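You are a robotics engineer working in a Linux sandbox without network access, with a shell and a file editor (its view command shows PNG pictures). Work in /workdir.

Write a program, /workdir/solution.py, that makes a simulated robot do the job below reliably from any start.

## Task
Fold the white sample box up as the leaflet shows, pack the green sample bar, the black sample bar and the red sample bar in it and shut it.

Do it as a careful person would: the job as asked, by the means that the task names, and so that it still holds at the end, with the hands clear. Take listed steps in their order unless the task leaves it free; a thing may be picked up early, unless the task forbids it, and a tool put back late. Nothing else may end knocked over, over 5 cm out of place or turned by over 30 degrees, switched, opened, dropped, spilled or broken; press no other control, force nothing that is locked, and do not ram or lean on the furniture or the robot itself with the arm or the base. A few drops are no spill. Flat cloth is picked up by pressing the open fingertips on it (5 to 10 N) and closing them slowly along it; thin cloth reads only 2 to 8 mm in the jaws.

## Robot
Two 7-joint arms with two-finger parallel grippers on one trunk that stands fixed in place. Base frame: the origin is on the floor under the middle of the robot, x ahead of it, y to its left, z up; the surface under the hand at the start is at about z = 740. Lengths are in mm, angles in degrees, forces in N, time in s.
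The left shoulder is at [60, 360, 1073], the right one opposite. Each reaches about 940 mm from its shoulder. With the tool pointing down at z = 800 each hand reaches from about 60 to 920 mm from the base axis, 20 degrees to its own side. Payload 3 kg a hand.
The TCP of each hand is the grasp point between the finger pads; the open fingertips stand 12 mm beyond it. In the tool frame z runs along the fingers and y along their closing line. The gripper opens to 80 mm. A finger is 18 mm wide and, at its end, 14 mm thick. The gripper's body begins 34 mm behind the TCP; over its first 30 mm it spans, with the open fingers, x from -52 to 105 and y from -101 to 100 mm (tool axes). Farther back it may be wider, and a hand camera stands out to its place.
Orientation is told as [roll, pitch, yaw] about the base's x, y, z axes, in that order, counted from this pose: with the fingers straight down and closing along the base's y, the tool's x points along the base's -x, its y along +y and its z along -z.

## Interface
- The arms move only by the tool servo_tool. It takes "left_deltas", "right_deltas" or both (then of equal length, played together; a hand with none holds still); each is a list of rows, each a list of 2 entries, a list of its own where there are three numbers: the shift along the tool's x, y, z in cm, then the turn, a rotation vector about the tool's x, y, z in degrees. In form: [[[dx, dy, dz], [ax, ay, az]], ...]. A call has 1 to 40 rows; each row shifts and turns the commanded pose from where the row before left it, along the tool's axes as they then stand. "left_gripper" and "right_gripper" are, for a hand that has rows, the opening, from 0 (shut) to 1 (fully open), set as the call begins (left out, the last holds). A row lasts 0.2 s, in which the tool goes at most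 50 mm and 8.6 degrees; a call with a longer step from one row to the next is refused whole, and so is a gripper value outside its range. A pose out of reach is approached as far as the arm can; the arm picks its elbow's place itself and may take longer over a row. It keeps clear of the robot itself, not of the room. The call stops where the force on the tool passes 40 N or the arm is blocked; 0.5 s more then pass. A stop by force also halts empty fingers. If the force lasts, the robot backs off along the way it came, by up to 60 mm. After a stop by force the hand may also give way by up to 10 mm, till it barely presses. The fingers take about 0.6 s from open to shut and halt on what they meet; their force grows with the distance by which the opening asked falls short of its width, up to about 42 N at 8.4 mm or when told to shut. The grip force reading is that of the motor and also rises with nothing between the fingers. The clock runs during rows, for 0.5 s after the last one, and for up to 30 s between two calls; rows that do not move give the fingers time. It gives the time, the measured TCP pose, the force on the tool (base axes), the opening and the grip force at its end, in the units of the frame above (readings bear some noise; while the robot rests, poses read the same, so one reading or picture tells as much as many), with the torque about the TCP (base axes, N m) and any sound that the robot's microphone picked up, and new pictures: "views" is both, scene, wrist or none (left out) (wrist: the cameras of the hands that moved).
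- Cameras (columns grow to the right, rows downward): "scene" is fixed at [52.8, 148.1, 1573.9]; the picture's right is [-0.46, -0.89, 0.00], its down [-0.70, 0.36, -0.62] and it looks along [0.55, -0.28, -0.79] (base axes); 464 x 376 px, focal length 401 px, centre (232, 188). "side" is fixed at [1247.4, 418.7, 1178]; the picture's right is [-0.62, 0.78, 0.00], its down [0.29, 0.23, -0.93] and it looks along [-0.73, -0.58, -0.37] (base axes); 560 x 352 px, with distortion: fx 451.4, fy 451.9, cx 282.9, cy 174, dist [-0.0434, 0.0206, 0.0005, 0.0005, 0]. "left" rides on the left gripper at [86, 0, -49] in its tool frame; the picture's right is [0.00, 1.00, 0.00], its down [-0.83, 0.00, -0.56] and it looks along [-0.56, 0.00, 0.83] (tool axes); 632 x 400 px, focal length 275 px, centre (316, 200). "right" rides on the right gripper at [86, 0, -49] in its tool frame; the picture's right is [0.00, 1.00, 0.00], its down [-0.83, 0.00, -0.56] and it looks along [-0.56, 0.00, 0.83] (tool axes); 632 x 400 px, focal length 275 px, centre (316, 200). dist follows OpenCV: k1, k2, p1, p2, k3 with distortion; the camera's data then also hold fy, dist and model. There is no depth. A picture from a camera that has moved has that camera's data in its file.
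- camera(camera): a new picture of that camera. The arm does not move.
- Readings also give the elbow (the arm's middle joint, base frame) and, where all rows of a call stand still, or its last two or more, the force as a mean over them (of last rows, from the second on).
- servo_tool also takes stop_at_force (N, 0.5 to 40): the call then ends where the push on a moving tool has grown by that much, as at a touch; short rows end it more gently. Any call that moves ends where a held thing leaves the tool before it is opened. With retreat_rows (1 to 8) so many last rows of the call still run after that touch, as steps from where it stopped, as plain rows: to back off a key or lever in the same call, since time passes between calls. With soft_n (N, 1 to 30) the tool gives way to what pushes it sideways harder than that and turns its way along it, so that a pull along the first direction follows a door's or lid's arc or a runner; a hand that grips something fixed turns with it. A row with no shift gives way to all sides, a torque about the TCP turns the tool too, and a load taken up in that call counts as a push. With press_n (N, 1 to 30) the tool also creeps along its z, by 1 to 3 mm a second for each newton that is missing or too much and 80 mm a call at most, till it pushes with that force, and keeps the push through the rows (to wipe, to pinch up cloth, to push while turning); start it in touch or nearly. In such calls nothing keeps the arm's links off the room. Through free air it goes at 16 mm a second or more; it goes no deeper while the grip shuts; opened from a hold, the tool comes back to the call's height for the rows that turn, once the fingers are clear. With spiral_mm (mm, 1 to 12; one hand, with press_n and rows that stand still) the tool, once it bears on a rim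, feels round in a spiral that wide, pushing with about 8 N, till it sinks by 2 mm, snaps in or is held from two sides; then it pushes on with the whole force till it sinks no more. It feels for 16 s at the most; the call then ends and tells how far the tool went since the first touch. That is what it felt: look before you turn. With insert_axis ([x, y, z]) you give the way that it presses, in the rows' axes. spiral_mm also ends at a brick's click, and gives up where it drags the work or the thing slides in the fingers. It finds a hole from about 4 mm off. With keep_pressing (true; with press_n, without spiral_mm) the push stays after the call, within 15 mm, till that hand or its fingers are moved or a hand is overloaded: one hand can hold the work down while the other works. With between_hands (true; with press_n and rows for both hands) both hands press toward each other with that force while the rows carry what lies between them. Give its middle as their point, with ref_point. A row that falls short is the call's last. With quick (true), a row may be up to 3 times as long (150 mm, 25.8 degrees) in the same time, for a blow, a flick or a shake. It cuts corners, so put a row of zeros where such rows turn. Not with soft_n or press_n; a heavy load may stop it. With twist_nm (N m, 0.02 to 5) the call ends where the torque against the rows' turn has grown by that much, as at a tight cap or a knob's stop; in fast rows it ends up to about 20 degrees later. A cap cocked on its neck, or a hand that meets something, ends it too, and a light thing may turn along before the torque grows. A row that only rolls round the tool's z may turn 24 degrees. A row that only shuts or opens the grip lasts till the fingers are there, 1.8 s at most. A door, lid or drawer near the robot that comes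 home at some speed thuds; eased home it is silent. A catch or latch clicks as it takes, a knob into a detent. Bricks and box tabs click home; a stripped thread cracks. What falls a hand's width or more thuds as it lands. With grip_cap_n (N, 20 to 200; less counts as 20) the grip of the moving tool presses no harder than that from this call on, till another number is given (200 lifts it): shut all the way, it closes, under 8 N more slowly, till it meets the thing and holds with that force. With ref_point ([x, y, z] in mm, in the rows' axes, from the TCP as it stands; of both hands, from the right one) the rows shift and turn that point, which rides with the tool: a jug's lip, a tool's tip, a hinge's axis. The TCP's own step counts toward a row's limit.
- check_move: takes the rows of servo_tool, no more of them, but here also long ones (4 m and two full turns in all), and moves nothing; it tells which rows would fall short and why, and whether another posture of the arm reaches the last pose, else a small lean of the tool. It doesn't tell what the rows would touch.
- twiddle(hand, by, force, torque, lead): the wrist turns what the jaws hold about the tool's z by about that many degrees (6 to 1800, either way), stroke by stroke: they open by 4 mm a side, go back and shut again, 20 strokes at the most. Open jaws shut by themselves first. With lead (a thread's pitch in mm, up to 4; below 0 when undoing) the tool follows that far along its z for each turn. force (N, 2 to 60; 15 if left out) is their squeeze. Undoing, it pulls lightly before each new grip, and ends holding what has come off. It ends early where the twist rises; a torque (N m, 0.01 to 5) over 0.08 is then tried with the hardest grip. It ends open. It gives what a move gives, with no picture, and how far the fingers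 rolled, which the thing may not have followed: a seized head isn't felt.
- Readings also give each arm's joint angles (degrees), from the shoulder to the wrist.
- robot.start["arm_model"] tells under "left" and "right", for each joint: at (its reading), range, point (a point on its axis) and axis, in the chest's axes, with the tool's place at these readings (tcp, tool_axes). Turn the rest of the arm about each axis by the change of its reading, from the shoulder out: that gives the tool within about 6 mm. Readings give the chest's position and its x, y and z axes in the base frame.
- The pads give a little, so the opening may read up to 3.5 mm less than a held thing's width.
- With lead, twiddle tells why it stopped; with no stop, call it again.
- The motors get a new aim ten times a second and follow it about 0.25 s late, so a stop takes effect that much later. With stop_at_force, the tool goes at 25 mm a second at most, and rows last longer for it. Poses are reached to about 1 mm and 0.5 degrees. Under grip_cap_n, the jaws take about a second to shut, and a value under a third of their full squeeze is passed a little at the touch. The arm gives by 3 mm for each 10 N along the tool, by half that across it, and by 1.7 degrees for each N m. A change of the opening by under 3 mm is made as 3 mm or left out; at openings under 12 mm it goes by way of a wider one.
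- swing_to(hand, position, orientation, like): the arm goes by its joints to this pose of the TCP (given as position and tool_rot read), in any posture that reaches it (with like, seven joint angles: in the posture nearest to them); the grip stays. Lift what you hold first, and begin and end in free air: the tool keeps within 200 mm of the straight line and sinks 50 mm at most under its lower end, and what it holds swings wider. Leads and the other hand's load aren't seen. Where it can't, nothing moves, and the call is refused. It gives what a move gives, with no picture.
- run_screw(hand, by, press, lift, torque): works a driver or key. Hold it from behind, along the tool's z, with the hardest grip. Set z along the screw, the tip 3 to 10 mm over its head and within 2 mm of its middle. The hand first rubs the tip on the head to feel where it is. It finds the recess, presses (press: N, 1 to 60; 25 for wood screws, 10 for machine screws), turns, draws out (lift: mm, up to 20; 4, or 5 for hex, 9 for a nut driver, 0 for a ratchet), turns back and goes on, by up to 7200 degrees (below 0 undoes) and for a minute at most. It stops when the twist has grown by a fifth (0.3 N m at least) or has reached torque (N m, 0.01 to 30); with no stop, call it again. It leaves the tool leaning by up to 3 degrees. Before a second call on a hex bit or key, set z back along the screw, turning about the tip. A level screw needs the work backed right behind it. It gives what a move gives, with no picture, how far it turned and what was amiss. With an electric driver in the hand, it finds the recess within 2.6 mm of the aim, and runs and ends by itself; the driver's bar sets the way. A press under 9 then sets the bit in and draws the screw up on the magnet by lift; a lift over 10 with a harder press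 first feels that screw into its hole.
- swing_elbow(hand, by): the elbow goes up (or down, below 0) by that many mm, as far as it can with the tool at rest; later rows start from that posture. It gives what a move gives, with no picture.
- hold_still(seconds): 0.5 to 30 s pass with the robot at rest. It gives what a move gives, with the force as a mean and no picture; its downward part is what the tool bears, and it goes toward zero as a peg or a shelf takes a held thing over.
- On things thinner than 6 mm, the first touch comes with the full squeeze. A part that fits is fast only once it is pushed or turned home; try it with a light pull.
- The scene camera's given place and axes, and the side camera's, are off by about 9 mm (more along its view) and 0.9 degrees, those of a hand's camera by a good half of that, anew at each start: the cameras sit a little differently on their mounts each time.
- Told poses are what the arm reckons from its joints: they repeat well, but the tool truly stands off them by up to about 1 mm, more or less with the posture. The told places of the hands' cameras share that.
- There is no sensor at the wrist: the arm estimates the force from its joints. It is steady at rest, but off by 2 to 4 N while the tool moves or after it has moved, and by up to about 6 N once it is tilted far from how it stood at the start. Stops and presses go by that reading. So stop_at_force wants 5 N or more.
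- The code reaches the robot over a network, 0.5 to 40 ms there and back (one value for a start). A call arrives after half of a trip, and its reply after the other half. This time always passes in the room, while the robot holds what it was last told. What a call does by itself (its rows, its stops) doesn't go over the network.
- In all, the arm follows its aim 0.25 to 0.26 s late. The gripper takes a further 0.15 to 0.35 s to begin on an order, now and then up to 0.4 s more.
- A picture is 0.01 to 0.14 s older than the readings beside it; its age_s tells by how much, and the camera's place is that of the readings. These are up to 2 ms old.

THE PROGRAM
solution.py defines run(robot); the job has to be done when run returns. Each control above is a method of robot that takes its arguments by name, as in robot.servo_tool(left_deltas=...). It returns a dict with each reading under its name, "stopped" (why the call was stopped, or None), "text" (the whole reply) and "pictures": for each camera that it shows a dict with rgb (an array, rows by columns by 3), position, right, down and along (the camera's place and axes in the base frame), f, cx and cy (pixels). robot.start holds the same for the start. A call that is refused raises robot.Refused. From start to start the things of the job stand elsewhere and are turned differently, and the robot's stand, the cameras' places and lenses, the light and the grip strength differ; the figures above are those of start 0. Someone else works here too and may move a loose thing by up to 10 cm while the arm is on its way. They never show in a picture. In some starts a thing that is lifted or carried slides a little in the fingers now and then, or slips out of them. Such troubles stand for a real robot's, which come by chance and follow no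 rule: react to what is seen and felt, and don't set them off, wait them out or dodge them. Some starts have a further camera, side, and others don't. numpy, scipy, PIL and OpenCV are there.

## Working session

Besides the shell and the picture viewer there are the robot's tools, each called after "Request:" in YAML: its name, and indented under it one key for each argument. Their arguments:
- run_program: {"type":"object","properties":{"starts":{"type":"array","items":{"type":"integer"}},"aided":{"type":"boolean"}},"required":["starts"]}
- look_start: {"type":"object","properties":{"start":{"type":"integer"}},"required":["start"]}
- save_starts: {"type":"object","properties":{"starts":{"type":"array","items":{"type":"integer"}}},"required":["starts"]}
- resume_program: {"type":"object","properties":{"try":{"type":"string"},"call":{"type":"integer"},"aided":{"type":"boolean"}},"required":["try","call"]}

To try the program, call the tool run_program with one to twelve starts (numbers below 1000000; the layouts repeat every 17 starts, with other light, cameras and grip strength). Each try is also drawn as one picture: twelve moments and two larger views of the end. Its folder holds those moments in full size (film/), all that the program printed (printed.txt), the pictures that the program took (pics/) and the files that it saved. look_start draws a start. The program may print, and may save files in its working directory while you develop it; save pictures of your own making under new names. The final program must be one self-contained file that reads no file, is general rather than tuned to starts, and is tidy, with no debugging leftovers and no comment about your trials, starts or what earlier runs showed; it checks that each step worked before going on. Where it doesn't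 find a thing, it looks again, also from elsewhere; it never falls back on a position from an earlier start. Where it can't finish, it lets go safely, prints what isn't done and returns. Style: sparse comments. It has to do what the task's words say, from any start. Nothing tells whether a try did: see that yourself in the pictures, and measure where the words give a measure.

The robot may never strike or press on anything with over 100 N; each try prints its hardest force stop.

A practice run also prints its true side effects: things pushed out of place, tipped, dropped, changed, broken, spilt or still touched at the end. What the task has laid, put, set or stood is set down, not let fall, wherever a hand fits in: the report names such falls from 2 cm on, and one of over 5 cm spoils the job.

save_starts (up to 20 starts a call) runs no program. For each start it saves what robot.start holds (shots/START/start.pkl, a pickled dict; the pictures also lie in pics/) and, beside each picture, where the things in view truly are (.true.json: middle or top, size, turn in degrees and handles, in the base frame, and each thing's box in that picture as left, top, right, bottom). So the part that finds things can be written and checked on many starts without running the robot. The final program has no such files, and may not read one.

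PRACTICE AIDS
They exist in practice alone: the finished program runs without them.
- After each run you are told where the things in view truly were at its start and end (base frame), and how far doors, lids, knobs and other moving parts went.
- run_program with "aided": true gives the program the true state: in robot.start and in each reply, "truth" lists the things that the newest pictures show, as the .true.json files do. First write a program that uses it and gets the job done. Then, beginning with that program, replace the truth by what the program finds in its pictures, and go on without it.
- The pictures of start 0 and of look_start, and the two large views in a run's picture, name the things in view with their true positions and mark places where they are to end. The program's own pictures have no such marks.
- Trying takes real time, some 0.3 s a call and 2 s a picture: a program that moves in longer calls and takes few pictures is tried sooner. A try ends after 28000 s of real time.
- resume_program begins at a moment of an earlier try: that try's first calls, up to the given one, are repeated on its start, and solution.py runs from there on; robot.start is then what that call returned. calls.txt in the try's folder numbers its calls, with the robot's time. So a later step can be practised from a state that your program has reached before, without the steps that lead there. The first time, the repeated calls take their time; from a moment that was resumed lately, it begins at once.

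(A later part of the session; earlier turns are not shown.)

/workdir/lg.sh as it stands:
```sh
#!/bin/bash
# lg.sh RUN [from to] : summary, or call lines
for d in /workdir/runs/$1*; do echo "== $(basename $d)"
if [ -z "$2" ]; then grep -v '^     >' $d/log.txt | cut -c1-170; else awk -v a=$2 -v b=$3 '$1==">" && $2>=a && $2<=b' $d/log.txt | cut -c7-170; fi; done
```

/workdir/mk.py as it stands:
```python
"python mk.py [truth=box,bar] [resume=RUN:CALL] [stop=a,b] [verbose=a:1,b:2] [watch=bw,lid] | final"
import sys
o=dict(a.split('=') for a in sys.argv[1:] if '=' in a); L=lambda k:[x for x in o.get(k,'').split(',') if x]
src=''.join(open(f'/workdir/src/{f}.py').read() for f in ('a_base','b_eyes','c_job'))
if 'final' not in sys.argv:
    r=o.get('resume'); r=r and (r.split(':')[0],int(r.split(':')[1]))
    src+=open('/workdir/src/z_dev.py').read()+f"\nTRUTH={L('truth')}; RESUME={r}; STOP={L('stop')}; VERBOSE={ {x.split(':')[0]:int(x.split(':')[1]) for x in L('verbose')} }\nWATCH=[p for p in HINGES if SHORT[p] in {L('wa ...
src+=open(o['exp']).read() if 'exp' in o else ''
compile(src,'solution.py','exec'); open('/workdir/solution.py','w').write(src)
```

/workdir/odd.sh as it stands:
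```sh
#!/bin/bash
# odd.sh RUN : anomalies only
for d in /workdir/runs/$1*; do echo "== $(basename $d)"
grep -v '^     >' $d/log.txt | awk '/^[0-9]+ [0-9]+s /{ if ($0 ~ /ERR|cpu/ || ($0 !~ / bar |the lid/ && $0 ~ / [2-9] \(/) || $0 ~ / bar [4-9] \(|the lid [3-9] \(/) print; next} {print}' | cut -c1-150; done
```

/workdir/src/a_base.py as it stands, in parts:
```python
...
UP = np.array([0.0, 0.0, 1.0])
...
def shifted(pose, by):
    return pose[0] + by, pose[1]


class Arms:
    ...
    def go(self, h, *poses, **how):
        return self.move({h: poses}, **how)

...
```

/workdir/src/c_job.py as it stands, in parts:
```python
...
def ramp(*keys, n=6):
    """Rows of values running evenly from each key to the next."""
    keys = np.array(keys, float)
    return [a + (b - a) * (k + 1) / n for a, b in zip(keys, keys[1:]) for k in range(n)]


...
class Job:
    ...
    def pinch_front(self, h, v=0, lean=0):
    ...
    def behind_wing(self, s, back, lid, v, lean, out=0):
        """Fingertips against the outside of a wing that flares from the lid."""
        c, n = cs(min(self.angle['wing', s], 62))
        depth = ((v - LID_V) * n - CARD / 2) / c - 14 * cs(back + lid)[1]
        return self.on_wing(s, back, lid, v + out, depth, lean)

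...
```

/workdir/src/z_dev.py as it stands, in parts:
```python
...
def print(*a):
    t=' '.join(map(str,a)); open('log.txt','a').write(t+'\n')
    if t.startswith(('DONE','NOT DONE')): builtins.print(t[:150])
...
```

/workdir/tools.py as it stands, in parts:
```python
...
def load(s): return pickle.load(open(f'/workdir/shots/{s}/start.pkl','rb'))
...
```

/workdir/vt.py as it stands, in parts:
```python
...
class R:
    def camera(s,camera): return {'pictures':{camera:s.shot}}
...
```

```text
truly, at the end (base frame, mm): white sample box middle [549.0, -92.0, 741.0], turned 90.0 degrees; green sample bar middle [543.0, -34.0, 752.0], turned -89.0 degrees; white sample box inside top [547.0, -92.0, 743.0], turned 90.0 degrees; black sample bar middle [549.0, -156.0, 752.0], turned 91.0 degrees; red sample bar middle [544.0, -93.0, 752.0], turned 90.0 degrees; white sample box wall top middle [622.0, -92.0, 785.0], turned to 89.2 degrees (shut 90.0, open 0.0); white sample box right lid wing middle [545.0, 0.0, 765.0], turned to 87.4 degrees (shut 90.0, open 0.0); white sample box left lid wing middle [547.0, -185.0, 765.0], turned to 87.4 degrees (shut 90.0, open 0.0); white sample box right side middle [548.0, 4.0, 763.0], turned to 89.4 degrees (shut 90.0, open 0.0); white sample box left side middle [549.0, -189.0, 763.0], turned to 89.5 degrees (shut 90.0, open 0.0); white sample box right front ear middle [622.0, -22.0, 763.0], turned to 89.5 degrees (shut 90.0, open 0.0); white sample box left front ear middle [623.0, -161.0, 763.0], turned to 89.5 degrees (shut 90.0, open 0.0); white sample box lid middle [544.0, -92.0, 781.0], turned to 92.2 degrees (shut 90.0, open 0.0); white sample box inner wall middle [618.0, -92.0, 764.0], turned to 89.8 degrees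 (shut 90.0, open 0.0); white sample box front wall middle [626.0, -92.0, 763.0], turned to 89.3 degrees (shut 90.0, open 0.0); white sample box right back ear middle [475.0, -21.0, 763.0], turned to 91.0 degrees (shut 90.0, open 0.0)
truly, parts that move: white sample box left side turns from 90 (shut) to 0 (open) degrees: 0 at the start, 0 to 133.3 on the way, 89.5 at the end; white sample box left back ear turns from 90 (shut) to 0 (open) degrees: 0 at the start, 0 to 156.8 on the way, 91.4 at the end; white sample box right lid wing turns from 90 (shut) to 0 (open) degrees: 0 at the start, -0.6 to 94.2 on the way, 87.4 at the end; white sample box left front ear turns from 90 (shut) to 0 (open) degrees: -0 at the start, -0 to 142 on the way, 89.5 at the end; white sample box lid flap turns from 90 (shut) to 0 (open) degrees: 0 at the start, 0 to 169.8 on the way, 99.8 at the end; white sample box lid turns from 90 (shut) to 0 (open) degrees: 0 at the start, -0.2 to 92.2 on the way, 92.2 at the end; white sample box left lid wing turns from 90 (shut) to 0 (open) degrees: 0 at the start, 0 to 93 on the way, 87.4 at the end; white sample box back wall turns from 90 (shut) to 0 (open) degrees: -0 at the start, -0.9 to 90.7 on the way, 90.4 at the end
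DONE 905

start 55: the program ran to its end; ended at 1050 s after 467 calls; force stops 0; side effects: none; picture: runs/071_start55/film.png
truly, at the start (base frame, mm): white sample box middle [609.0, -185.0, 741.0], turned 126.0 degrees; green sample bar middle [834.0, -71.0, 749.0], turned -156.0 degrees; white sample box inside top [608.0, -186.0, 743.0], turned 126.0 degrees; black sample bar middle [893.0, -207.0, 749.0], turned 179.0 degrees; red sample bar middle [830.0, -381.0, 749.0], turned 98.0 degrees; white sample box right front ear middle [622.0, -30.0, 741.0], turned to -0.0 degrees (shut 90.0, open 0.0); white sample box right side middle [540.0, -89.0, 741.0], turned to 0.0 degrees (shut 90.0, open 0.0); white sample box left lid wing middle [515.0, -386.0, 741.0], turned to 0.0 degrees (shut 90.0, open 0.0); white sample box lid flap middle [382.0, -348.0, 741.0], turned to 0.0 degrees (shut 90.0, open 0.0); sample box leaflet middle [623.0, -567.0, 873.0], turned -176.0 degrees; white sample box lid middle [454.0, -296.0, 741.0], turned to 0.0 degrees (shut 90.0, open 0.0); white sample box left back ear middle [599.0, -337.0, 741.0], turned to 0.0 degrees (shut 90.0, open 0.0); white sample box back wall middle [529.0, -242.0, 741.0], turned to -0.0 degrees (shut 90.0, open 0.0); white sample box right back ear middle [461.0, -146.0, 741.0], turned to 0.0 degrees (shut 90.0, open 0.0); white sample box wall top middle [709.0, -113.0, 741.0], turned to -0.0 degrees (shut 90.0, open 0.0); white sample box front wall middle [689.0, -127.0, 741.0], turned to -0.0 degrees (shut 90.0, open 0.0)
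truly, at the end (base frame, mm): white sample box middle [549.0, -93.0, 741.0], turned 90.0 degrees; green sample bar middle [544.0, -33.0, 752.0], turned -90.0 degrees; white sample box inside top [547.0, -93.0, 743.0], turned 90.0 degrees; black sample bar middle [545.0, -154.0, 752.0], turned -90.0 degrees; red sample bar middle [547.0, -94.0, 752.0], turned 90.0 degrees; white sample box left lid wing middle [546.0, -186.0, 765.0], turned to 87.4 degrees (shut 90.0, open 0.0); white sample box wall top middle [623.0, -93.0, 785.0], turned to 88.7 degrees (shut 90.0, open 0.0); white sample box right lid wing middle [546.0, 0.0, 765.0], turned to 87.4 degrees (shut 90.0, open 0.0); white sample box left side middle [549.0, -190.0, 763.0], turned to 89.4 degrees (shut 90.0, open 0.0); white sample box right side middle [549.0, 4.0, 763.0], turned to 89.4 degrees (shut 90.0, open 0.0); white sample box left front ear middle [622.0, -162.0, 763.0], turned to 89.5 degrees (shut 90.0, open 0.0); white sample box right front ear middle [622.0, -23.0, 763.0], turned to 89.5 degrees (shut 90.0, open 0.0); white sample box lid middle [544.0, -93.0, 781.0], turned to 92.2 degrees (shut 90.0, open 0.0); white sample box inner wall middle [619.0, -93.0, 764.0], turned to 90.4 degrees (shut 90.0, open 0.0); white sample box front wall middle [626.0, -93.0, 763.0], turned to 89.3 degrees (shut 90.0, open 0.0); white sample box left back ear middle [476.0, -165.0, 763.0], turned to 90.8 degrees (shut 90.0, open 0.0)
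truly, parts that move: white sample box right front ear turns from 90 (shut) to 0 (open) degrees: -0 at the start, -0 to 138.9 on the way, 89.5 at the end; white sample box right side turns from 90 (shut) to 0 (open) degrees: 0 at the start, -0.8 to 133.9 on the way, 89.4 at the end; white sample box left lid wing turns from 90 (shut) to 0 (open) degrees: 0 at the start, 0 to 90.6 on the way, 87.4 at the end; white sample box lid flap turns from 90 (shut) to 0 (open) degrees: 0 at the start, 0 to 168.7 on the way, 99.2 at the end; white sample box lid turns from 90 (shut) to 0 (open) degrees: 0 at the start, -0.4 to 92.2 on the way, 92.2 at the end; white sample box left back ear turns from 90 (shut) to 0 (open) degrees: 0 at the start, 0 to 155.9 on the way, 90.8 at the end; white sample box back wall turns from 90 (shut) to 0 (open) degrees: -0 at the start, -0.3 to 90.6 on the way, 90.4 at the end; white sample box right back ear turns from 90 (shut) to 0 (open) degrees: 0 at the start, 0 to 154 on the way, 89.8 at the end
DONE 1050

start 56: the program ran to its end; ended at 980 s after 447 calls; force stops 0; side effects: none; picture: runs/071_start56/film.png
truly, at the start (base frame, mm): white sample box middle [585.0, -51.0, 741.0], turned 110.0 degrees; green sample bar middle [780.0, 52.0, 749.0], turned -121.0 degrees; white sample box inside top [584.0, -51.0, 743.0], turned 110.0 degrees; black sample bar middle [825.0, -107.0, 749.0], turned -32.0 degrees; red sample bar middle [835.0, -339.0, 749.0], turned 161.0 degrees; sample box leaflet middle [540.0, -414.0, 873.0], turned 173.0 degrees; white sample box right front ear middle [639.0, 94.0, 741.0], turned to -0.0 degrees (shut 90.0, open 0.0); white sample box right side middle [545.0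, 60.0, 741.0], turned to 0.0 degrees (shut 90.0, open 0.0); white sample box wall top middle [701.0, -9.0, 741.0], turned to -0.0 degrees (shut 90.0, open 0.0); white sample box inner wall middle [724.0, 0.0, 741.0], turned to 0.0 degrees (shut 90.0, open 0.0); white sample box front wall middle [678.0, -17.0, 741.0], turned to -0.0 degrees (shut 90.0, open 0.0); white sample box right back ear middle [453.0, 26.0, 741.0], turned to 0.0 degrees (shut 90.0, open 0.0); white sample box left front ear middle [720.0, -127.0, 741.0], turned to -0.0 degrees (shut 90.0, open 0.0); white sample box back wall middle [493.0, -85.0, 741.0], turned to -0.0 degrees (shut 90.0, open 0.0); white marble triangle middle [917.0, 26.0, 749.0], turned -5.0 degrees; white sample box left back ear middle [534.0, -195.0, 741.0], turned to 0.0 degrees (shut 90.0, open 0.0)
truly, at the end (base frame, mm): white sample box middle [549.0, 8.0, 741.0], turned 91.0 degrees; green sample bar middle [543.0, 68.0, 752.0], turned -89.0 degrees; white sample box inside top [547.0, 8.0, 743.0], turned 91.0 degrees; black sample bar middle [544.0, -54.0, 752.0], turned 91.0 degrees; red sample bar middle [542.0, 6.0, 752.0], turned -88.0 degrees; white sample box left lid wing middle [548.0, -84.0, 766.0], turned to 87.4 degrees (shut 90.0, open 0.0); white sample box wall top middle [622.0, 10.0, 785.0], turned to 89.1 degrees (shut 90.0, open 0.0); white sample box right lid wing middle [544.0, 101.0, 766.0], turned to 87.4 degrees (shut 90.0, open 0.0); white sample box left side middle [551.0, -88.0, 763.0], turned to 89.4 degrees (shut 90.0, open 0.0); white sample box right side middle [547.0, 105.0, 763.0], turned to 89.4 degrees (shut 90.0, open 0.0); white sample box right front ear middle [621.0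, 80.0, 763.0], turned to 89.5 degrees (shut 90.0, open 0.0); white sample box left front ear middle [624.0, -60.0, 763.0], turned to 89.5 degrees (shut 90.0, open 0.0); white sample box lid middle [544.0, 8.0, 782.0], turned to 91.6 degrees (shut 90.0, open 0.0); white sample box inner wall middle [619.0, 10.0, 764.0], turned to 89.9 degrees (shut 90.0, open 0.0); white sample box left back ear middle [478.0, -65.0, 763.0], turned to 91.8 degrees (shut 90.0, open 0.0); white sample box front wall middle [626.0, 10.0, 763.0], turned to 89.3 degrees (shut 90.0, open 0.0)
truly, parts that move: white sample box right front ear turns from 90 (shut) to 0 (open) degrees: -0 at the start, -1.1 to 141 on the way, 89.5 at the end; white sample box right side turns from 90 (shut) to 0 (open) degrees: 0 at the start, -0.1 to 134.7 on the way, 89.4 at the end; white sample box wall top turns from 90 (shut) to 0 (open) degrees: -0 at the start, -0 to 97.6 on the way, 89.1 at the end; white sample box inner wall turns from 90 (shut) to 0 (open) degrees: 0 at the start, 0 to 108.8 on the way, 89.9 at the end; white sample box front wall turns from 90 (shut) to 0 (open) degrees: -0 at the start, -1.1 to 90.6 on the way, 89.3 at the end; white sample box right back ear turns from 90 (shut) to 0 (open) degrees: 0 at the start, -1 to 156.3 on the way, 91.3 at the end; white sample box left front ear turns from 90 (shut) to 0 (open) degrees: -0 at the start, -0 to 140.6 on the way, 89.5 at the end; white sample box back wall turns from 90 (shut) to 0 (open) degrees: -0 at the start, -0.8 to 90.7 on the way, 90.4 at the end
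DONE 980

start 61: the program ran to its end; ended at 999 s after 449 calls; force stops 0; side effects: none; picture: runs/071_start61/film.png
truly, at the start (base frame, mm): white sample box middle [576.0, -70.0, 741.0], turned 107.0 degrees; green sample bar middle [777.0, 25.0, 749.0], turned -160.0 degrees; white sample box inside top [575.0, -70.0, 743.0], turned 107.0 degrees; black sample bar middle [774.0, -197.0, 749.0], turned 165.0 degrees; red sample bar middle [851.0, -73.0, 749.0], turned -3.0 degrees; sample box leaflet middle [578.0, -411.0, 873.0], turned -164.0 degrees; white sample box left back ear middle [517.0, -211.0, 741.0], turned to 0.0 degrees (shut 90.0, open 0.0); white sample box left lid wing middle [422.0, -229.0, 741.0], turned to 0.0 degrees (shut 90.0, open 0.0); white sample box left side middle [611.0, -183.0, 741.0], turned to 0.0 degrees (shut 90.0, open 0.0); white sample box right front ear middle [638.0, 72.0, 741.0], turned to -0.0 degrees (shut 90.0, open 0.0); white sample box right side middle [542.0, 44.0, 741.0], turned to 0.0 degrees (shut 90.0, open 0.0); white sample box back wall middle [482.0, -98.0, 741.0], turned to -0.0 degrees (shut 90.0, open 0.0); white sample box lid middle [393.0, -125.0, 741.0], turned to 0.0 degrees (shut 90.0, open 0.0); white sample box left front ear middle [707.0, -154.0, 741.0], turned to -0.0 degrees (shut 90.0, open 0.0); white sample box right back ear middle [449.0, 15.0, 741.0], turned to 0.0 degrees (shut 90.0, open 0.0); white sample box front wall middle [671.0, -41.0, 741.0], turned to -0.0 degrees (shut 90.0, open 0.0)
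truly, at the end (base frame, mm): white sample box middle [552.0, 6.0, 741.0], turned 91.0 degrees; green sample bar middle [547.0, 68.0, 752.0], turned 91.0 degrees; white sample box inside top [551.0, 6.0, 743.0], turned 91.0 degrees; black sample bar middle [550.0, -56.0, 752.0], turned -88.0 degrees; red sample bar middle [549.0, 6.0, 752.0], turned 91.0 degrees; white sample box wall top middle [626.0, 8.0, 785.0], turned to 88.5 degrees (shut 90.0, open 0.0); white sample box right lid wing middle [548.0, 99.0, 765.0], turned to 87.4 degrees (shut 90.0, open 0.0); white sample box left lid wing middle [552.0, -87.0, 765.0], turned to 87.4 degrees (shut 90.0, open 0.0); white sample box right side middle [550.0, 103.0, 763.0], turned to 89.5 degrees (shut 90.0, open 0.0); white sample box right front ear middle [624.0, 77.0, 763.0], turned to 89.5 degrees (shut 90.0, open 0.0); white sample box left side middle [554.0, -90.0, 763.0], turned to 89.5 degrees (shut 90.0, open 0.0); white sample box left front ear middle [627.0, -62.0, 763.0], turned to 89.5 degrees (shut 90.0, open 0.0); white sample box lid middle [548.0, 6.0, 781.0], turned to 92.2 degrees (shut 90.0, open 0.0); white sample box inner wall middle [622.0, 8.0, 764.0], turned to 90.5 degrees (shut 90.0, open 0.0); white sample box front wall middle [629.0, 8.0, 763.0], turned to 89.3 degrees (shut 90.0, open 0.0); white sample box left back ear middle [482.0, -68.0, 763.0], turned to 92.0 degrees (shut 90.0, open 0.0)
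truly, parts that move: white sample box left back ear turns from 90 (shut) to 0 (open) degrees: 0 at the start, 0 to 158.1 on the way, 92 at the end; white sample box left lid wing turns from 90 (shut) to 0 (open) degrees: 0 at the start, 0 to 87.4 on the way, 87.4 at the end; white sample box left side turns from 90 (shut) to 0 (open) degrees: 0 at the start, 0 to 133.3 on the way, 89.5 at the end; white sample box right front ear turns from 90 (shut) to 0 (open) degrees: -0 at the start, -0 to 139.1 on the way, 89.5 at the end; white sample box right side turns from 90 (shut) to 0 (open) degrees: 0 at the start, -0.5 to 134.1 on the way, 89.5 at the end; white sample box back wall turns from 90 (shut) to 0 (open) degrees: -0 at the start, -0.5 to 90.7 on the way, 90.4 at the end; white sample box lid turns from 90 (shut) to 0 (open) degrees: 0 at the start, -0.3 to 92.2 on the way, 92.2 at the end; white sample box left front ear turns from 90 (shut) to 0 (open) degrees: -0 at the start, -0 to 138.4 on the way, 89.5 at the end
DONE 999

start 51: the program ran to its end; ended at 986 s after 448 calls; force stops 0; side effects: none; picture: runs/071_start51/film.png
truly, at the start (base frame, mm): white sample box middle [585.0, -111.0, 741.0], turned 81.0 degrees; green sample bar middle [807.0, 24.0, 749.0], turned -118.0 degrees; white sample box inside top [584.0, -110.0, 743.0], turned 81.0 degrees; black sample bar middle [825.0, -121.0, 749.0], turned -166.0 degrees; red sample bar middle [829.0, -228.0, 749.0], turned -4.0 degrees; sample box leaflet middle [538.0, -405.0, 873.0], turned -177.0 degrees; white sample box right back ear middle [507.0, 21.0, 741.0], turned to 0.0 degrees (shut 90.0, open 0.0); white sample box right side middle [604.0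, 6.0, 741.0], turned to 0.0 degrees (shut 90.0, open 0.0); white sample box left side middle [567.0, -227.0, 741.0], turned to 0.0 degrees (shut 90.0, open 0.0); white sample box left back ear middle [470.0, -212.0, 741.0], turned to 0.0 degrees (shut 90.0, open 0.0); white sample box left front ear middle [666.0, -243.0, 741.0], turned to -0.0 degrees (shut 90.0, open 0.0); white sample box right lid wing middle [411.0, 27.0, 741.0], turned to 0.0 degrees (shut 90.0, open 0.0); white sample box right front ear middle [703.0, -10.0, 741.0], turned to -0.0 degrees (shut 90.0, open 0.0); white sample box left lid wing middle [377.0, -187.0, 741.0], turned to 0.0 degrees (shut 90.0, open 0.0); white sample box back wall middle [488.0, -95.0, 741.0], turned to -0.0 degrees (shut 90.0, open 0.0); white sample box front wall middle [682.0, -126.0, 741.0], turned to -0.0 degrees (shut 90.0, open 0.0)
truly, at the end (base frame, mm): white sample box middle [550.0, 5.0, 741.0], turned 90.0 degrees; green sample bar middle [548.0, 65.0, 752.0], turned -90.0 degrees; white sample box inside top [548.0, 5.0, 743.0], turned 90.0 degrees; black sample bar middle [548.0, -56.0, 752.0], turned -90.0 degrees; red sample bar middle [546.0, 4.0, 752.0], turned 91.0 degrees; white sample box wall top middle [623.0, 6.0, 785.0], turned to 89.2 degrees (shut 90.0, open 0.0); white sample box right lid wing middle [547.0, 98.0, 765.0], turned to 87.4 degrees (shut 90.0, open 0.0); white sample box right side middle [549.0, 102.0, 763.0], turned to 89.4 degrees (shut 90.0, open 0.0); white sample box left lid wing middle [547.0, -88.0, 765.0], turned to 87.4 degrees (shut 90.0, open 0.0); white sample box right front ear middle [623.0, 75.0, 763.0], turned to 89.5 degrees (shut 90.0, open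 0.0); white sample box left side middle [550.0, -91.0, 763.0], turned to 89.5 degrees (shut 90.0, open 0.0); white sample box left front ear middle [623.0, -64.0, 763.0], turned to 89.5 degrees (shut 90.0, open 0.0); white sample box lid middle [545.0, 5.0, 781.0], turned to 92.1 degrees (shut 90.0, open 0.0); white sample box inner wall middle [619.0, 6.0, 764.0], turned to 89.9 degrees (shut 90.0, open 0.0); white sample box front wall middle [627.0, 6.0, 763.0], turned to 89.3 degrees (shut 90.0, open 0.0); white sample box lid flap middle [613.0, 6.0, 761.0], turned to 99.9 degrees (shut 90.0, open 0.0)
truly, parts that move: white sample box right back ear turns from 90 (shut) to 0 (open) degrees: 0 at the start, -0.8 to 153.3 on the way, 90.4 at the end; white sample box right side turns from 90 (shut) to 0 (open) degrees: 0 at the start, -1.4 to 134.6 on the way, 89.4 at the end; white sample box left side turns from 90 (shut) to 0 (open) degrees: 0 at the start, 0 to 132.3 on the way, 89.5 at the end; white sample box left back ear turns from 90 (shut) to 0 (open) degrees: 0 at the start, 0 to 157.3 on the way, 91.7 at the end; white sample box left front ear turns from 90 (shut) to 0 (open) degrees: -0 at the start, -0 to 141.8 on the way, 89.5 at the end; white sample box right lid wing turns from 90 (shut) to 0 (open) degrees: 0 at the start, -0.7 to 93.5 on the way, 87.4 at the end; white sample box right front ear turns from 90 (shut) to 0 (open) degrees: -0 at the start, -0.8 to 143 on the way, 89.5 at the end; white sample box left lid wing turns from 90 (shut) to 0 (open) degrees: 0 at the start, 0 to 89.4 on the way, 87.4 at the end
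DONE 986
```

```bash
cd /workdir && ./odd.sh 071 | grep -v "held thing left"; ./lg.sh 071_start28 | grep -v "held thing left" | tail -32
```

```text
== 071_start28
   ! 112 stopped in row 29 (right hand): the force on the tool passed its limit
      left [541. 134. 781.] [  -1.   31.   23.  130.  -22.   21. -106.] [2. 2. 0.] [-4.  1.  1.]
      right [301.  36. 757.] [ 50.  26.   9. 145.   9.   2. -42.] [0. 0. 0.] [-0. -0.  2.]
turning in an ear: stopped in row 29 (right hand): the force on the tool passed its limit at 40 N (the readings are from after the stop); the commande
   ? 311 ['left hand out of reach, approached as far as the arm can: row 10 (row 10: joint 4 at its end (1 is at the shoulder); short by 9.0 mm and 1.
raising the back wall: out of reach
321 738s the back wall 2 (544,56,1)   
   ? 322 ['left hand out of reach, approached as far as the arm can: row 10 (row 10: joint 4 at its end (1 is at the shoulder); short by 9.0 mm and 1.
raising the back wall: out of reach
332 755s the back wall 3 (544,56,1)   
   ? 333 ['left hand out of reach, approached as far as the arm can: row 10 (row 10: joint 4 at its end (1 is at the shoulder); short by 9.0 mm and 1.
raising the back wall: out of reach
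343 773s the back wall 4 (544,56,1)   
   ? 344 ['left hand out of reach, approached as far as the arm can: row 10 (row 10: joint 4 at its end (1 is at the shoulder); short by 9.0 mm and 1.
raising the back wall: out of reach
354 790s the back wall 5 (544,56,1)   
   ? 355 ['left hand out of reach, approached as far as the arm can: row 10 (row 10: joint 4 at its end (1 is at the shoulder); short by 9.0 mm and 1.
raising the back wall: out of reach
365 808s the back wall 6 (544,56,1)   
NOT DONE raising the back wall it did not work after several tries
== 071_start31
391 885s the lid 1 (548,-41,-1) bw=89 lid=77 w+=87 w-=87 ERR lf-21 
407 922s the lid 2 (548,-41,-1) wt=89 iw=90 lid=92 lf=65 ERR w+-10 w--8 
DONE 922
== 071_start32
325 776s the back wall 2 (546,6,0) bw=42  
331 788s the back wall 2 (546,6,0)   
   bar error 388 black [-8.  1. -3.  0.] [544.0, -56.0, 752.0] 0
   bar error 398 black [-10.   0.  -3.   2.] [544.0, -56.0, 752.0] 0
   bar error 413 black [-10.   2.  -3.   3.] [544.0, -56.0, 752.0] 0
430 990s the lid 1 (551,5,-0) bw=87 lid=76 w+=87 w-=87 ERR lf-22 
446 1026s the lid 2 (553,5,-0) wt=89 iw=90 lid=92 lf=65 ERR w+-8 
DONE 1026
== 071_start41
packing the black bar: no bar under the finger
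444 1009s the lid 2 (551,54,1) wt=90 iw=89 lid=92 lf=65 ERR w+-10 w--10 
DONE 1009
== 071_start50
   ! 22 stopped in row 20 (right hand): the force on the tool passed its limit
      left [388.  69. 757.] [ 20.  26.  19. 149.  10.  -0. -64.] [ 1.  1. -1.] [-1.  1.  1.]
      right [614.  39. 757.] [ 25.  49.  10.  98.   1.  29. -58.] [-2.  1.  2.] [-4. -1. -0.]
folding up a side: stopped in row 20 (right hand): the force on the tool passed its limit at 40 N (the readings are from after the stop); the commande
   ? 26 ['left hand out of reach, approached as far as the arm can: row 1 (row 1: the arm would meet the other arm; short by 16.0 mm and 0.0 degrees)'
415 920s the lid 1 (548,61,-0) iw=101 bw=88 lid=76 w+=87 w-=87 ERR lf-21 w++9 
431 956s the lid 2 (550,60,-0) wt=88 iw=92 lid=92 lf=65 ERR w++10 
DONE 956
== 071_start51
   bar error 349 green [ 1. -0. 25.  1.] [592.0, 44.0, 778.0] 43
   bar error 352 green [ 0. -0. 25.  1.] [592.0, 44.0, 778.0] 43
   bar error 355 green [-0.  0. 25. -2.] [592.0, 44.0, 778.0] 43
367 825s the green bar 4 (544,7,0)   
448 986s the lid 2 (550,5,0) wt=89 iw=90 lid=92 ERR lf-35 w+-9 
DONE 986
== 071_start54
   bar error 15 black [-5.  1.  0.  0.] [812.0, -158.0, 749.0] 0
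386 868s the lid 1 (548,-92,0) bw=88 lid=77 w+=87 w-=87 ERR lf-20 w++9 w-+9 
403 905s the lid 2 (549,-92,0) wt=89 iw=90 lid=92 lf=65 ERR w++8 
DONE 905
== 071_start55
   ? 27 ['left hand out of reach, approached as far as the arm can: row 6 (row 6: the arm would meet the other arm; short by 12.0 mm and 1.0 degrees)'
folding up a side: out of reach
   ? 170 ['right hand out of reach, approached as far as the arm can: row 6 (row 6: joint 5, 6 at its end (1 is at the shoulder); short by 28.0 mm and
rolling over the front wall: out of reach
   ? 174 ['right hand out of reach, approached as far as the arm can: row 2 (row 2: joint 5, 6 at its end (1 is at the shoulder); short by 17.0 mm and
182 424s the front wall 1 (509,-99,3) fw=90 wt=70 iw=108 s+=88 fe+=90 s-=88 fe-=90 ERR wt-63 cpu56
202 488s the front wall 2 (506,-99,3) wt=81 iw=98 ERR wt-74 
214 517s a back ear 0 (571,-94,0) lf=1 ERR wt-74 
228 552s a back ear 1 (573,-94,0) be+=90 ERR wt-74 
242 581s a back ear 1 (572,-94,0) be-=92 ERR wt-73 
269 640s up the flap 1 (577,-102,-2) lf=98 ERR wt-73 
291 684s up a wing 1 (577,-102,-2) w+=46 ERR wt-73 
311 727s up a wing 1 (577,-104,-3) w-=46 ERR wt-73 
321 749s the back wall 0 (545,-94,-0)  ERR wt-73 
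335 786s the back wall 1 (545,-94,0) bw=37 ERR wt-73 
342 801s the back wall 1 (545,-94,0)  ERR wt-73 
352 822s the green bar 1 (545,-94,0)  ERR wt-73 
366 849s the green bar 2 (545,-94,0)  ERR wt-73 
376 872s the black bar 1 (545,-94,0)  ERR wt-73 
391 901s the black bar 2 (545,-94,0)  ERR wt-73 
399 916s the red bar 1 (545,-93,0)  ERR wt-73 
409 938s the red bar 2 (545,-93,0)  ERR wt-73 
packing the red bar: the bar has moved
421 955s the red bar 3 (545,-93,0)  ERR wt-73 
435 985s the red bar 4 (545,-93,0)  ERR wt-73 
451 1017s the lid 1 (549,-93,0) bw=89 lid=76 w+=87 be-=95 w-=87 ERR wt-73 
467 1050s the lid 2 (549,-93,0) wt=89 iw=90 lid=92 lf=65 be+=96 be-=91 ERR wt-82 w+-9 w--9 
DONE 1050
== 071_start56
packing the red bar: no bar under the finger
packing the red bar: the bar has moved
414 911s the red bar 4 (545,8,1)   
   bar error 414 black [ 0.  6. -3.  1.] [539.0, -54.0, 752.0] 0
430 942s the lid 1 (549,9,1) bw=89 lid=76 w+=87 w-=87 ERR lf-20 w++9 w-+9 
447 980s the lid 2 (549,8,1) wt=89 iw=90 lid=92 lf=65 ERR w+-9 w--8 
DONE 980
== 071_start61
   bar error 347 black [106. 101.   0. -76.] [794.0, -170.0, 749.0] 0
   bar error 350 black None [794.0, -170.0, 749.0] 0
   bar error 352 black None [794.0, -170.0, 749.0] 0
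packing the black bar: the bar is no longer there
383 861s the black bar 4 (545,6,0)   
   ! 435 stopped in row 2 (left hand): the force on the tool changed by as much
449 999s the lid 2 (552,6,1) wt=88 iw=90 lid=92 lf=65 ERR w+-10 w--9 
DONE 999
104 241s in an ear 1 (501,58,-0) iw=3 be-=81  
   ! 112 stopped in row 29 (right hand): the force on the tool passed its limit
      left [541. 134. 781.] [  -1.   31.   23.  130.  -22.   21. -106.] [2. 2. 0.] [-4.  1.  1.]
      right [301.  36. 757.] [ 50.  26.   9. 145.   9.   2. -42.] [0. 0. 0.] [-0. -0.  2.]
turning in an ear: stopped in row 29 (right hand): the force on the tool passed its limit at 40 N (the readings are from after the stop); the commanded pose is now the me
126 284s in an ear 1 (500,62,1) s+=72 fe+=75  
139 330s in an ear 1 (502,64,1) fe-=82  
188 426s the front wall 1 (502,64,2) fw=89 wt=80 iw=98 s+=89 fe+=90 s-=89 fe-=90  
197 449s a back ear 0 (575,57,0) lf=-1  
211 478s a back ear 1 (574,56,0) be+=93  
225 507s a back ear 1 (574,55,1) be-=91  
247 560s up the flap 1 (577,61,2) lf=100  
264 600s up a wing 1 (577,62,3) w+=50  
283 641s up a wing 1 (577,60,2) w-=47  
292 660s the back wall 0 (545,57,0)   
310 712s the back wall 1 (544,56,1) bw=14  
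   ? 311 ['left hand out of reach, approached as far as the arm can: row 10 (row 10: joint 4 at its end (1 is at the shoulder); short by 9.0 mm and 1.0 degrees)']
raising the back wall: out of reach
321 738s the back wall 2 (544,56,1)   
   ? 322 ['left hand out of reach, approached as far as the arm can: row 10 (row 10: joint 4 at its end (1 is at the shoulder); short by 9.0 mm and 1.0 degrees)']
raising the back wall: out of reach
332 755s the back wall 3 (544,56,1)   
   ? 333 ['left hand out of reach, approached as far as the arm can: row 10 (row 10: joint 4 at its end (1 is at the shoulder); short by 9.0 mm and 1.0 degrees)']
raising the back wall: out of reach
343 773s the back wall 4 (544,56,1)   
   ? 344 ['left hand out of reach, approached as far as the arm can: row 10 (row 10: joint 4 at its end (1 is at the shoulder); short by 9.0 mm and 1.0 degrees)']
raising the back wall: out of reach
354 790s the back wall 5 (544,56,1)   
   ? 355 ['left hand out of reach, approached as far as the arm can: row 10 (row 10: joint 4 at its end (1 is at the shoulder); short by 9.0 mm and 1.0 degrees)']
raising the back wall: out of reach
365 808s the back wall 6 (544,56,1)   
NOT DONE raising the back wall it did not work after several tries
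```

View /workdir/runs/071_start28/film.png

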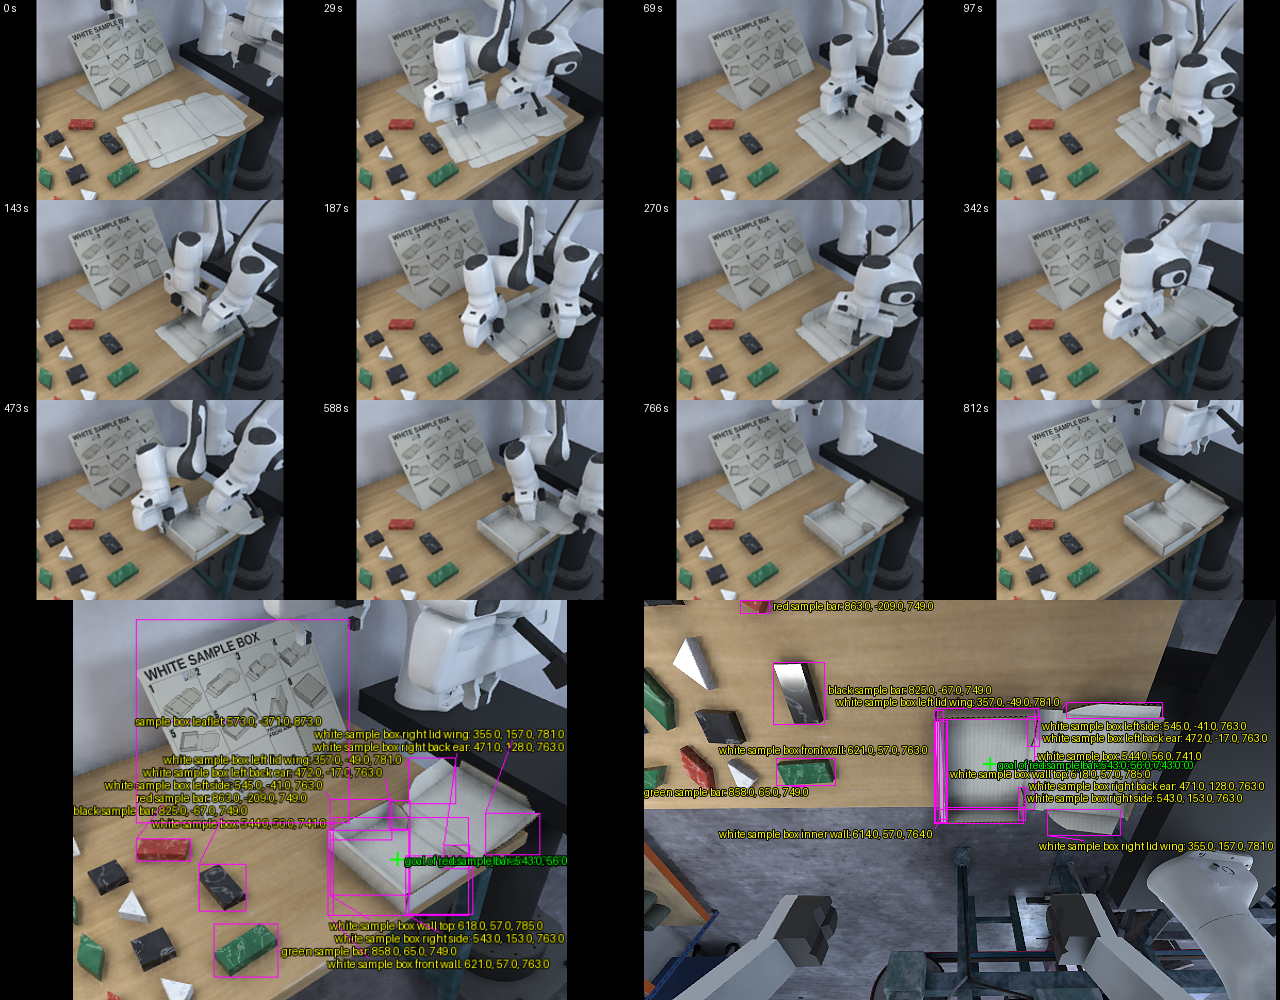

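```bash
cd /workdir && ./lg.sh 071_start28 292 312; ./lg.sh 071_start32 | grep "back wall"; ./lg.sh 071_start32 290 325 | grep raise_back; echo; ./lg.sh 071_start41 | grep "back wall"; grep raise_back runs/071_start41/log.txt | cut -c7-150; for d in runs/06[3-9]_* runs/071_*; do echo -n "$(basename $d): "; grep "the back wall [1-9]" $d/log.txt | grep -o "bw=[0-9]*" | tr '\n' ' '; done | fold -w 200
```

```text
== 071_start28
 293 raise_back L[-228. 149. 140.] F[1. 2. 0.] g0 R[ -52. -133. 280.] F[-0. 1. 0.] g0
 294 pinch_front L[-227. 149. 140.] F[ 2. 4. -0.] g0 R[ 72. -55. 58.] F[-1. -1. 1.] g34
 295 pinch_front L[-227. 149. 140.] F[ 2. 4. -0.] g0 R[ 73. -55. 18.] F[-0. -0. 0.] g34
 296 pinch_front L[-227. 149. 140.] F[ 2. 3. -1.] g0 R[ 73. -55. 18.] F[ 0. -0. 1.] g9
 297 raise_back L[-229. 149. 10.] F[1. 3. 1.] g0 R[ 73. -55. 18.] F[ 0. -0. 1.] g9
 298 raise_back L[-79. 109. 148.] F[ 1. 3. -1.] g0 R[ 72. -55. 18.] F[-0. -2. 4.] g9
 299 raise_back L[-54. 109. 145.] F[0. 2. 0.] g0 R[ 73. -55. 18.] F[-0. -0. 3.] g9
 300 raise_back L[-54. 109. 145.] F[-0. 2. 0.] g0 R[ 73. -55. 18.] F[ 0. -0. 3.] g9
 301 raise_back L[-200. 155. 214.] F[ 2. 4. -3.] g0 R[ 72. -55. 18.] F[ 1. -0. 0.] g9
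 302 unpinch L[-200. 155. 214.] F[ 2. 4. -3.] g0 R[ 73. -55. 18.] F[ 1. -0. 0.] g34
 303 unpinch L[-200. 155. 214.] F[ 2. 4. -2.] g0 R[ 72. -55. 109.] F[-0. -0. -0.] g34
 304 view L[-48. 135. 280.] F[-1. 2. -1.] g0 R[ -52. -135. 280.] F[ 0. 1. -0.] g34
 305 straighten L[-48. 136. 281.] F[1. 3. 0.] g0 R[ -52. -135. 280.] F[-0. 1. -1.] g34
 308 view L[ 52. 135. 379.] F[-1. 0. -1.] g0 R[ 48. -135. 380.] F[-0. 1. 1.] g34
 311 raise_back L[-218. 147. 159.] F[ 1. 3. -1.] g0 R[ 48. -134. 380.] F[ 0. -0. 1.] g34
 312 let_go L[-220. 178. 199.] F[ 2. 2. -1.] g0 R[ 47. -134. 380.] F[0. 0. 1.] g34
295 685s the back wall 0 (545,7,-0)   
312 730s the back wall 1 (544,6,0) bw=24  
325 776s the back wall 2 (546,6,0) bw=42  
331 788s the back wall 2 (546,6,0)   
 296 raise_back L[-228. 148. 139.] F[1. 0. 2.] g0 R[ -50. -136. 280.] F[-2. 1. -2.] g34
 300 raise_back L[-228. 148. 8.] F[-1. -1. 2.] g0 R[ 72. -55. 18.] F[-3. 3. 0.] g10
 301 raise_back L[-79. 110. 147.] F[-2. 1. 0.] g0 R[ 73. -56. 19.] F[-1. 1. 4.] g10
 302 raise_back L[-53. 109. 145.] F[-1. 1. 0.] g0 R[ 72. -56. 19.] F[-2. 1. 4.] g10
 303 raise_back L[-53. 109. 145.] F[-1. 1. 0.] g0 R[ 72. -56. 19.] F[-2. 1. 4.] g10
 304 raise_back L[-200. 154. 212.] F[-0. -0. 1.] g0 R[ 72. -55. 18.] F[-3. 1. 1.] g10
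 313 raise_back L[-219. 148. 176.] F[-1. 1. 0.] g0 R[ 51. -134. 380.] F[-0. 1. -0.] g34
 317 raise_back L[-219. 147. 46.] F[0. 1. 2.] g0 R[ 76. -55. 19.] F[-1. 3. -0.] g10
 318 raise_back L[-53. 109. 146.] F[-1. 1. 0.] g0 R[ 76. -56. 19.] F[0. 1. 2.] g10
 319 raise_back L[-53. 109. 146.] F[-1. 1. 1.] g0 R[ 76. -56. 19.] F[0. 1. 2.] g10
 320 raise_back L[-200. 153. 213.] F[-0. -0. 1.] g0 R[ 76. -56. 18.] F[-1. 2. 0.] g10

291 681s the back wall 0 (545,55,0)   
306 723s the back wall 1 (545,54,0) bw=38  
312 736s the back wall 1 (545,54,0)   
 292 raise_back L[-229. 147. 139.] F[ 0. 1. -0.] g0 R[ -51. -134. 280.] F[ 1. -1. -0.] g0
 296 raise_back L[-229. 147. 9.] F[ 1. 1. -1.] g0 R[ 74. -54. 19.] F[-0. 1. 1.] g10
 297 raise_back L[-81. 109. 148.] F[-3. 3. -3.] g0 R[ 74. -54. 20.] F[ 1. -1. 2.] g10
 298 raise_back L[-55. 110. 146.] F[-2. 2. -1.] g0 R[ 74. -54. 20.] F[ 2. -1. 2.] g10
 299 raise_back L[-55. 110. 146.] F[-3. 2. -2.] g0 R[ 74. -54. 20.] F[ 2. -1. 2.] g10
 300 raise_back L[-201. 153. 215.] F[-1. 1. -2.] g0 R[ 74. -54. 19.] F[-1. -1. -1.] g10
063_start0: bw=36 063_start10: bw=33 063_start11: bw=41 063_start14: bw=39 063_start4: 063_start5: bw=35 064_start1: bw=41 064_start11: bw=40 064_start15: bw=28 bw=44 064_start3: bw=39 064_start4: bw=
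36 064_start7: bw=38 065_start17: bw=11 bw=42 065_start19: bw=37 065_start24: bw=38 065_start26: bw=40 065_start29: bw=40 065_start30: bw=41 066_start24: 067_start23: bw=30 067_start25: bw=33 067_star
t33: 067_start35: bw=35 067_start37: bw=38 067_start38: bw=40 067_start39: bw=39 067_start44: bw=40 068_start33: 069_start33: bw=40 071_start28: bw=14 071_start31: bw=41 071_start32: bw=24 bw=42 071_s
tart41: bw=38 071_start50: bw=38 071_start51: bw=39 071_start54: bw=40 071_start55: bw=37 071_start56: bw=38 071_start61: bw=37 
```

```bash
cd /workdir && cat src/x_flap.py | head -14; cat > src/x_back.py <<'E'

def experiment(job, spy):
    self = job; job.doing = 'raising the back wall'; job.attempt = 1
    spy.verbose = 2
    arms, start = self.arms, max(self.angle['back'] - 8, 0)
    print('wing', self.angle['wing', 1], self.box.xy, self.box.yaw)
    entry = self.behind_wing(1, start, 0, 106, 40, 35)
    arms.go(1, shifted(entry, 130 * UP), grip=0)
    held = self.pinch_front(-1, -55, 20)
    arms.go(1, entry, step=25)
    keys = (start, 0, 106, 40), (start + 20, 0, 103, 40), (60, 3, 102, 38), (92, 12, 102, 35)
    rows = [keys[0]] + ramp(*keys, n=8)
    for k in range(0, len(rows), 2):
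        print('key', rows[k])
        arms.go(1, *[self.behind_wing(1, *key) for key in rows[max(k - 1, 0):k + 1]], step=10)
        if k in (2, 6, 10): spy.camera(camera='left')
E
python mk.py resume=071_start28:292 watch=bw,lid,w+ exp=src/x_back.py; ./lg.sh 071_start28 | grep -n "back wall 0"; python - <<'E'
import pickle
for r in ('071_start28','071_start32','065_start17','064_start15','067_start23','071_start41','071_start31','071_start50','071_start54'):
    L=pickle.load(open(f'/workdir/runs/{r}/looks.pkl','rb'))
    l=[x for x in L if 'raising' in x['doing']][0]; t=l['truth']; s=l['state']
    g=lambda k:(t.get('white sample box '+k) or {}).get('now')
    print(r,l['call'],'seen w+',round(s['angle']['wing',1],1),'true',g('right lid wing'),'ears',g('right back ear'),g('left back ear'),'box',[round(x,1) for x in s['box'][1:4]],t['white sample box']['centre'],'edge',s['left_edge'])
E
```

```text
def experiment(job,spy):
    arms=job.arms
    def st():
        T={t['name']:t for t in spy.r.camera(camera='scene')['truth']}; spy.n+=1
        b=truebox(T); f=T.get('white sample box lid flap',{}); l=T.get('white sample box lid',{})
        return f"lf={f.get('now')} lid={l.get('now')} box{job.box.local(b.origin)[:2].round(1).tolist()},{b.yaw-job.box.yaw:.1f} tip{job.box.local(arms.tip(h)).round(1).tolist()} F{arms.read(h,'ft_force')} H{arms.read(-h,'ft_force')}"
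    h=-1; job.attempt=1; job.doing='x'
    hinge=vec(-BASE_U - WALL - LID, 15 * h, CARD / 2)
    pose = job.lift_edge(h, hinge[:2], 180, FLAP, rz(-90 * h), 0, job.lid_holder(-h, -170, -42, 47, 13, 21))
    print(0,st())
    for a in range(5,61,5):
        arms.go(h,pose(a)); print(a,st())
25:292 660s the back wall 0 (545,57,0)   
071_start28 292 seen w+ 48.6 true 49.6 ears 92.4 90.8 box [np.float64(545.4), np.float64(57.6), np.float64(0.7)] [545.0, 57.0, 742.0] edge 150
071_start32 295 seen w+ 48.4 true 48.8 ears 92.7 89.8 box [np.float64(545.7), np.float64(6.8), np.float64(-0.2)] [545.0, 7.0, 742.0] edge 98
065_start17 283 seen w+ 48.4 true 49.8 ears 91.3 91.7 box [np.float64(545.0), np.float64(5.5), np.float64(0.3)] [545.0, 6.0, 742.0] edge 98
064_start15 338 seen w+ 50.3 true 50.4 ears 91.4 91.6 box [np.float64(545.0), np.float64(5.5), np.float64(0.1)] [544.0, 6.0, 742.0] edge 98
067_start23 284 seen w+ 47.0 true 49.0 ears 91.6 92.7 box [np.float64(545.4), np.float64(57.5), np.float64(0.4)] [545.0, 58.0, 742.0] edge 150
071_start41 291 seen w+ 46.1 true 46.9 ears 93.2 90.9 box [np.float64(545.3), np.float64(55.1), np.float64(0.2)] [545.0, 55.0, 742.0] edge 148
071_start31 282 seen w+ 44.6 true 45.5 ears 92.3 93.5 box [np.float64(544.9), np.float64(-42.1), np.float64(-0.1)] [545.0, -41.0, 742.0] edge 50
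071_start50 304 seen w+ 43.5 true 45.3 ears 93.5 90.4 box [np.float64(544.4), np.float64(57.9), np.float64(0.3)] [544.0, 57.0, 742.0] edge 150
071_start54 287 seen w+ 47.2 true 47.7 ears 91.5 91.9 box [np.float64(545.3), np.float64(-94.8), np.float64(0.3)] [546.0, -94.0, 742.0] edge -2
```

Request:
resume_program:
  try: "071_start28"
  call: 292
  aided: true

```text
start 28: the program ran to its end; ended at 688 s after 39 calls; force stops 1, the hardest at 40 N; side effects: carton front is still touched; carton inner is still touched; carton right dust is still touched; picture: runs/072_start28/film.png
truly, at the start (base frame, mm): white sample box middle [624.0, -11.0, 741.0], turned 80.0 degrees; green sample bar middle [858.0, 65.0, 749.0], turned 93.0 degrees; white sample box inside top [622.0, -11.0, 743.0], turned 80.0 degrees; black sample bar middle [825.0, -67.0, 749.0], turned -180.0 degrees; red sample bar middle [863.0, -209.0, 749.0], turned -128.0 degrees; sample box leaflet middle [573.0, -371.0, 873.0], turned -170.0 degrees; white sample box right back ear middle [548.0, 122.0, 741.0], turned to 0.0 degrees (shut 90.0, open 0.0); white sample box right lid wing middle [452.0, 129.0, 741.0], turned to 0.0 degrees (shut 90.0, open 0.0); white sample box right side middle [645.0, 105.0, 741.0], turned to 0.0 degrees (shut 90.0, open 0.0); white sample box left front ear middle [702.0, -145.0, 741.0], turned to -0.0 degrees (shut 90.0, open 0.0); white sample box left side middle [603.0, -127.0, 741.0], turned to 0.0 degrees (shut 90.0, open 0.0); white sample box back wall middle [527.0, 6.0, 741.0], turned to -0.0 degrees (shut 90.0, open 0.0); white sample box lid middle [436.0, 22.0, 741.0], turned to 0.0 degrees (shut 90.0, open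 0.0); white sample box left back ear middle [507.0, -110.0, 741.0], turned to 0.0 degrees (shut 90.0, open 0.0); white sample box right front ear middle [743.0, 88.0, 741.0], turned to -0.0 degrees (shut 90.0, open 0.0); white sample box lid flap middle [348.0, 38.0, 741.0], turned to 0.0 degrees (shut 90.0, open 0.0)
truly, at the end (base frame, mm): white sample box middle [544.0, 57.0, 748.0], turned 91.0 degrees; green sample bar middle [858.0, 65.0, 749.0], turned 93.0 degrees; white sample box inside top [542.0, 57.0, 750.0], turned 91.0 degrees; black sample bar middle [825.0, -67.0, 749.0], turned -180.0 degrees; red sample bar middle [863.0, -209.0, 749.0], turned -128.0 degrees; white sample box left front ear middle [619.0, -13.0, 764.0], turned to 90.0 degrees (shut 90.0, open 0.0); white sample box right lid wing middle [486.0, 150.0, 870.0], turned to 68.5 degrees (shut 90.0, open 0.0); white sample box inner wall middle [615.0, 57.0, 767.0], turned to 99.3 degrees (shut 90.0, open 0.0); white sample box front wall middle [621.0, 57.0, 766.0], turned to 90.6 degrees (shut 90.0, open 0.0); white sample box wall top middle [619.0, 57.0, 788.0], turned to 81.2 degrees (shut 90.0, open 0.0); white sample box left side middle [546.0, -41.0, 767.0], turned to 88.7 degrees (shut 90.0, open 0.0); white sample box lid middle [472.0, 52.0, 866.0], turned to 8.4 degrees (shut 90.0, open 0.0); white sample box lid flap middle [495.0, 50.0, 932.0], turned to 100.9 degrees (shut 90.0, open 0.0); white sample box right front ear middle [617.0, 127.0, 769.0], turned to 90.0 degrees (shut 90.0, open 0.0); white sample box right back ear middle [472.0, 127.0, 775.0], turned to 92.4 degrees (shut 90.0, open 0.0); white sample box right side middle [544.0, 153.0, 772.0], turned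 to 88.7 degrees (shut 90.0, open 0.0)
truly, parts that move: white sample box right back ear turns from 90 (shut) to 0 (open) degrees: 0 at the start, 0 to 157.2 on the way, 92.4 at the end; white sample box right lid wing turns from 90 (shut) to 0 (open) degrees: 0 at the start, -0.2 to 98 on the way, 68.5 at the end; white sample box right side turns from 90 (shut) to 0 (open) degrees: 0 at the start, 0 to 133.3 on the way, 88.7 at the end; white sample box left front ear turns from 90 (shut) to 0 (open) degrees: -0 at the start, -0 to 142.7 on the way, 90 at the end; white sample box left side turns from 90 (shut) to 0 (open) degrees: 0 at the start, 0 to 132.4 on the way, 88.7 at the end; white sample box back wall turns from 90 (shut) to 0 (open) degrees: -0 at the start, -1.1 to 0.2 on the way, -0 at the end; white sample box lid turns from 90 (shut) to 0 (open) degrees: 0 at the start, -0.1 to 12 on the way, 8.4 at the end; white sample box left back ear turns from 90 (shut) to 0 (open) degrees: 0 at the start, 0 to 155.4 on the way, 90.8 at the end
DONE 688
```

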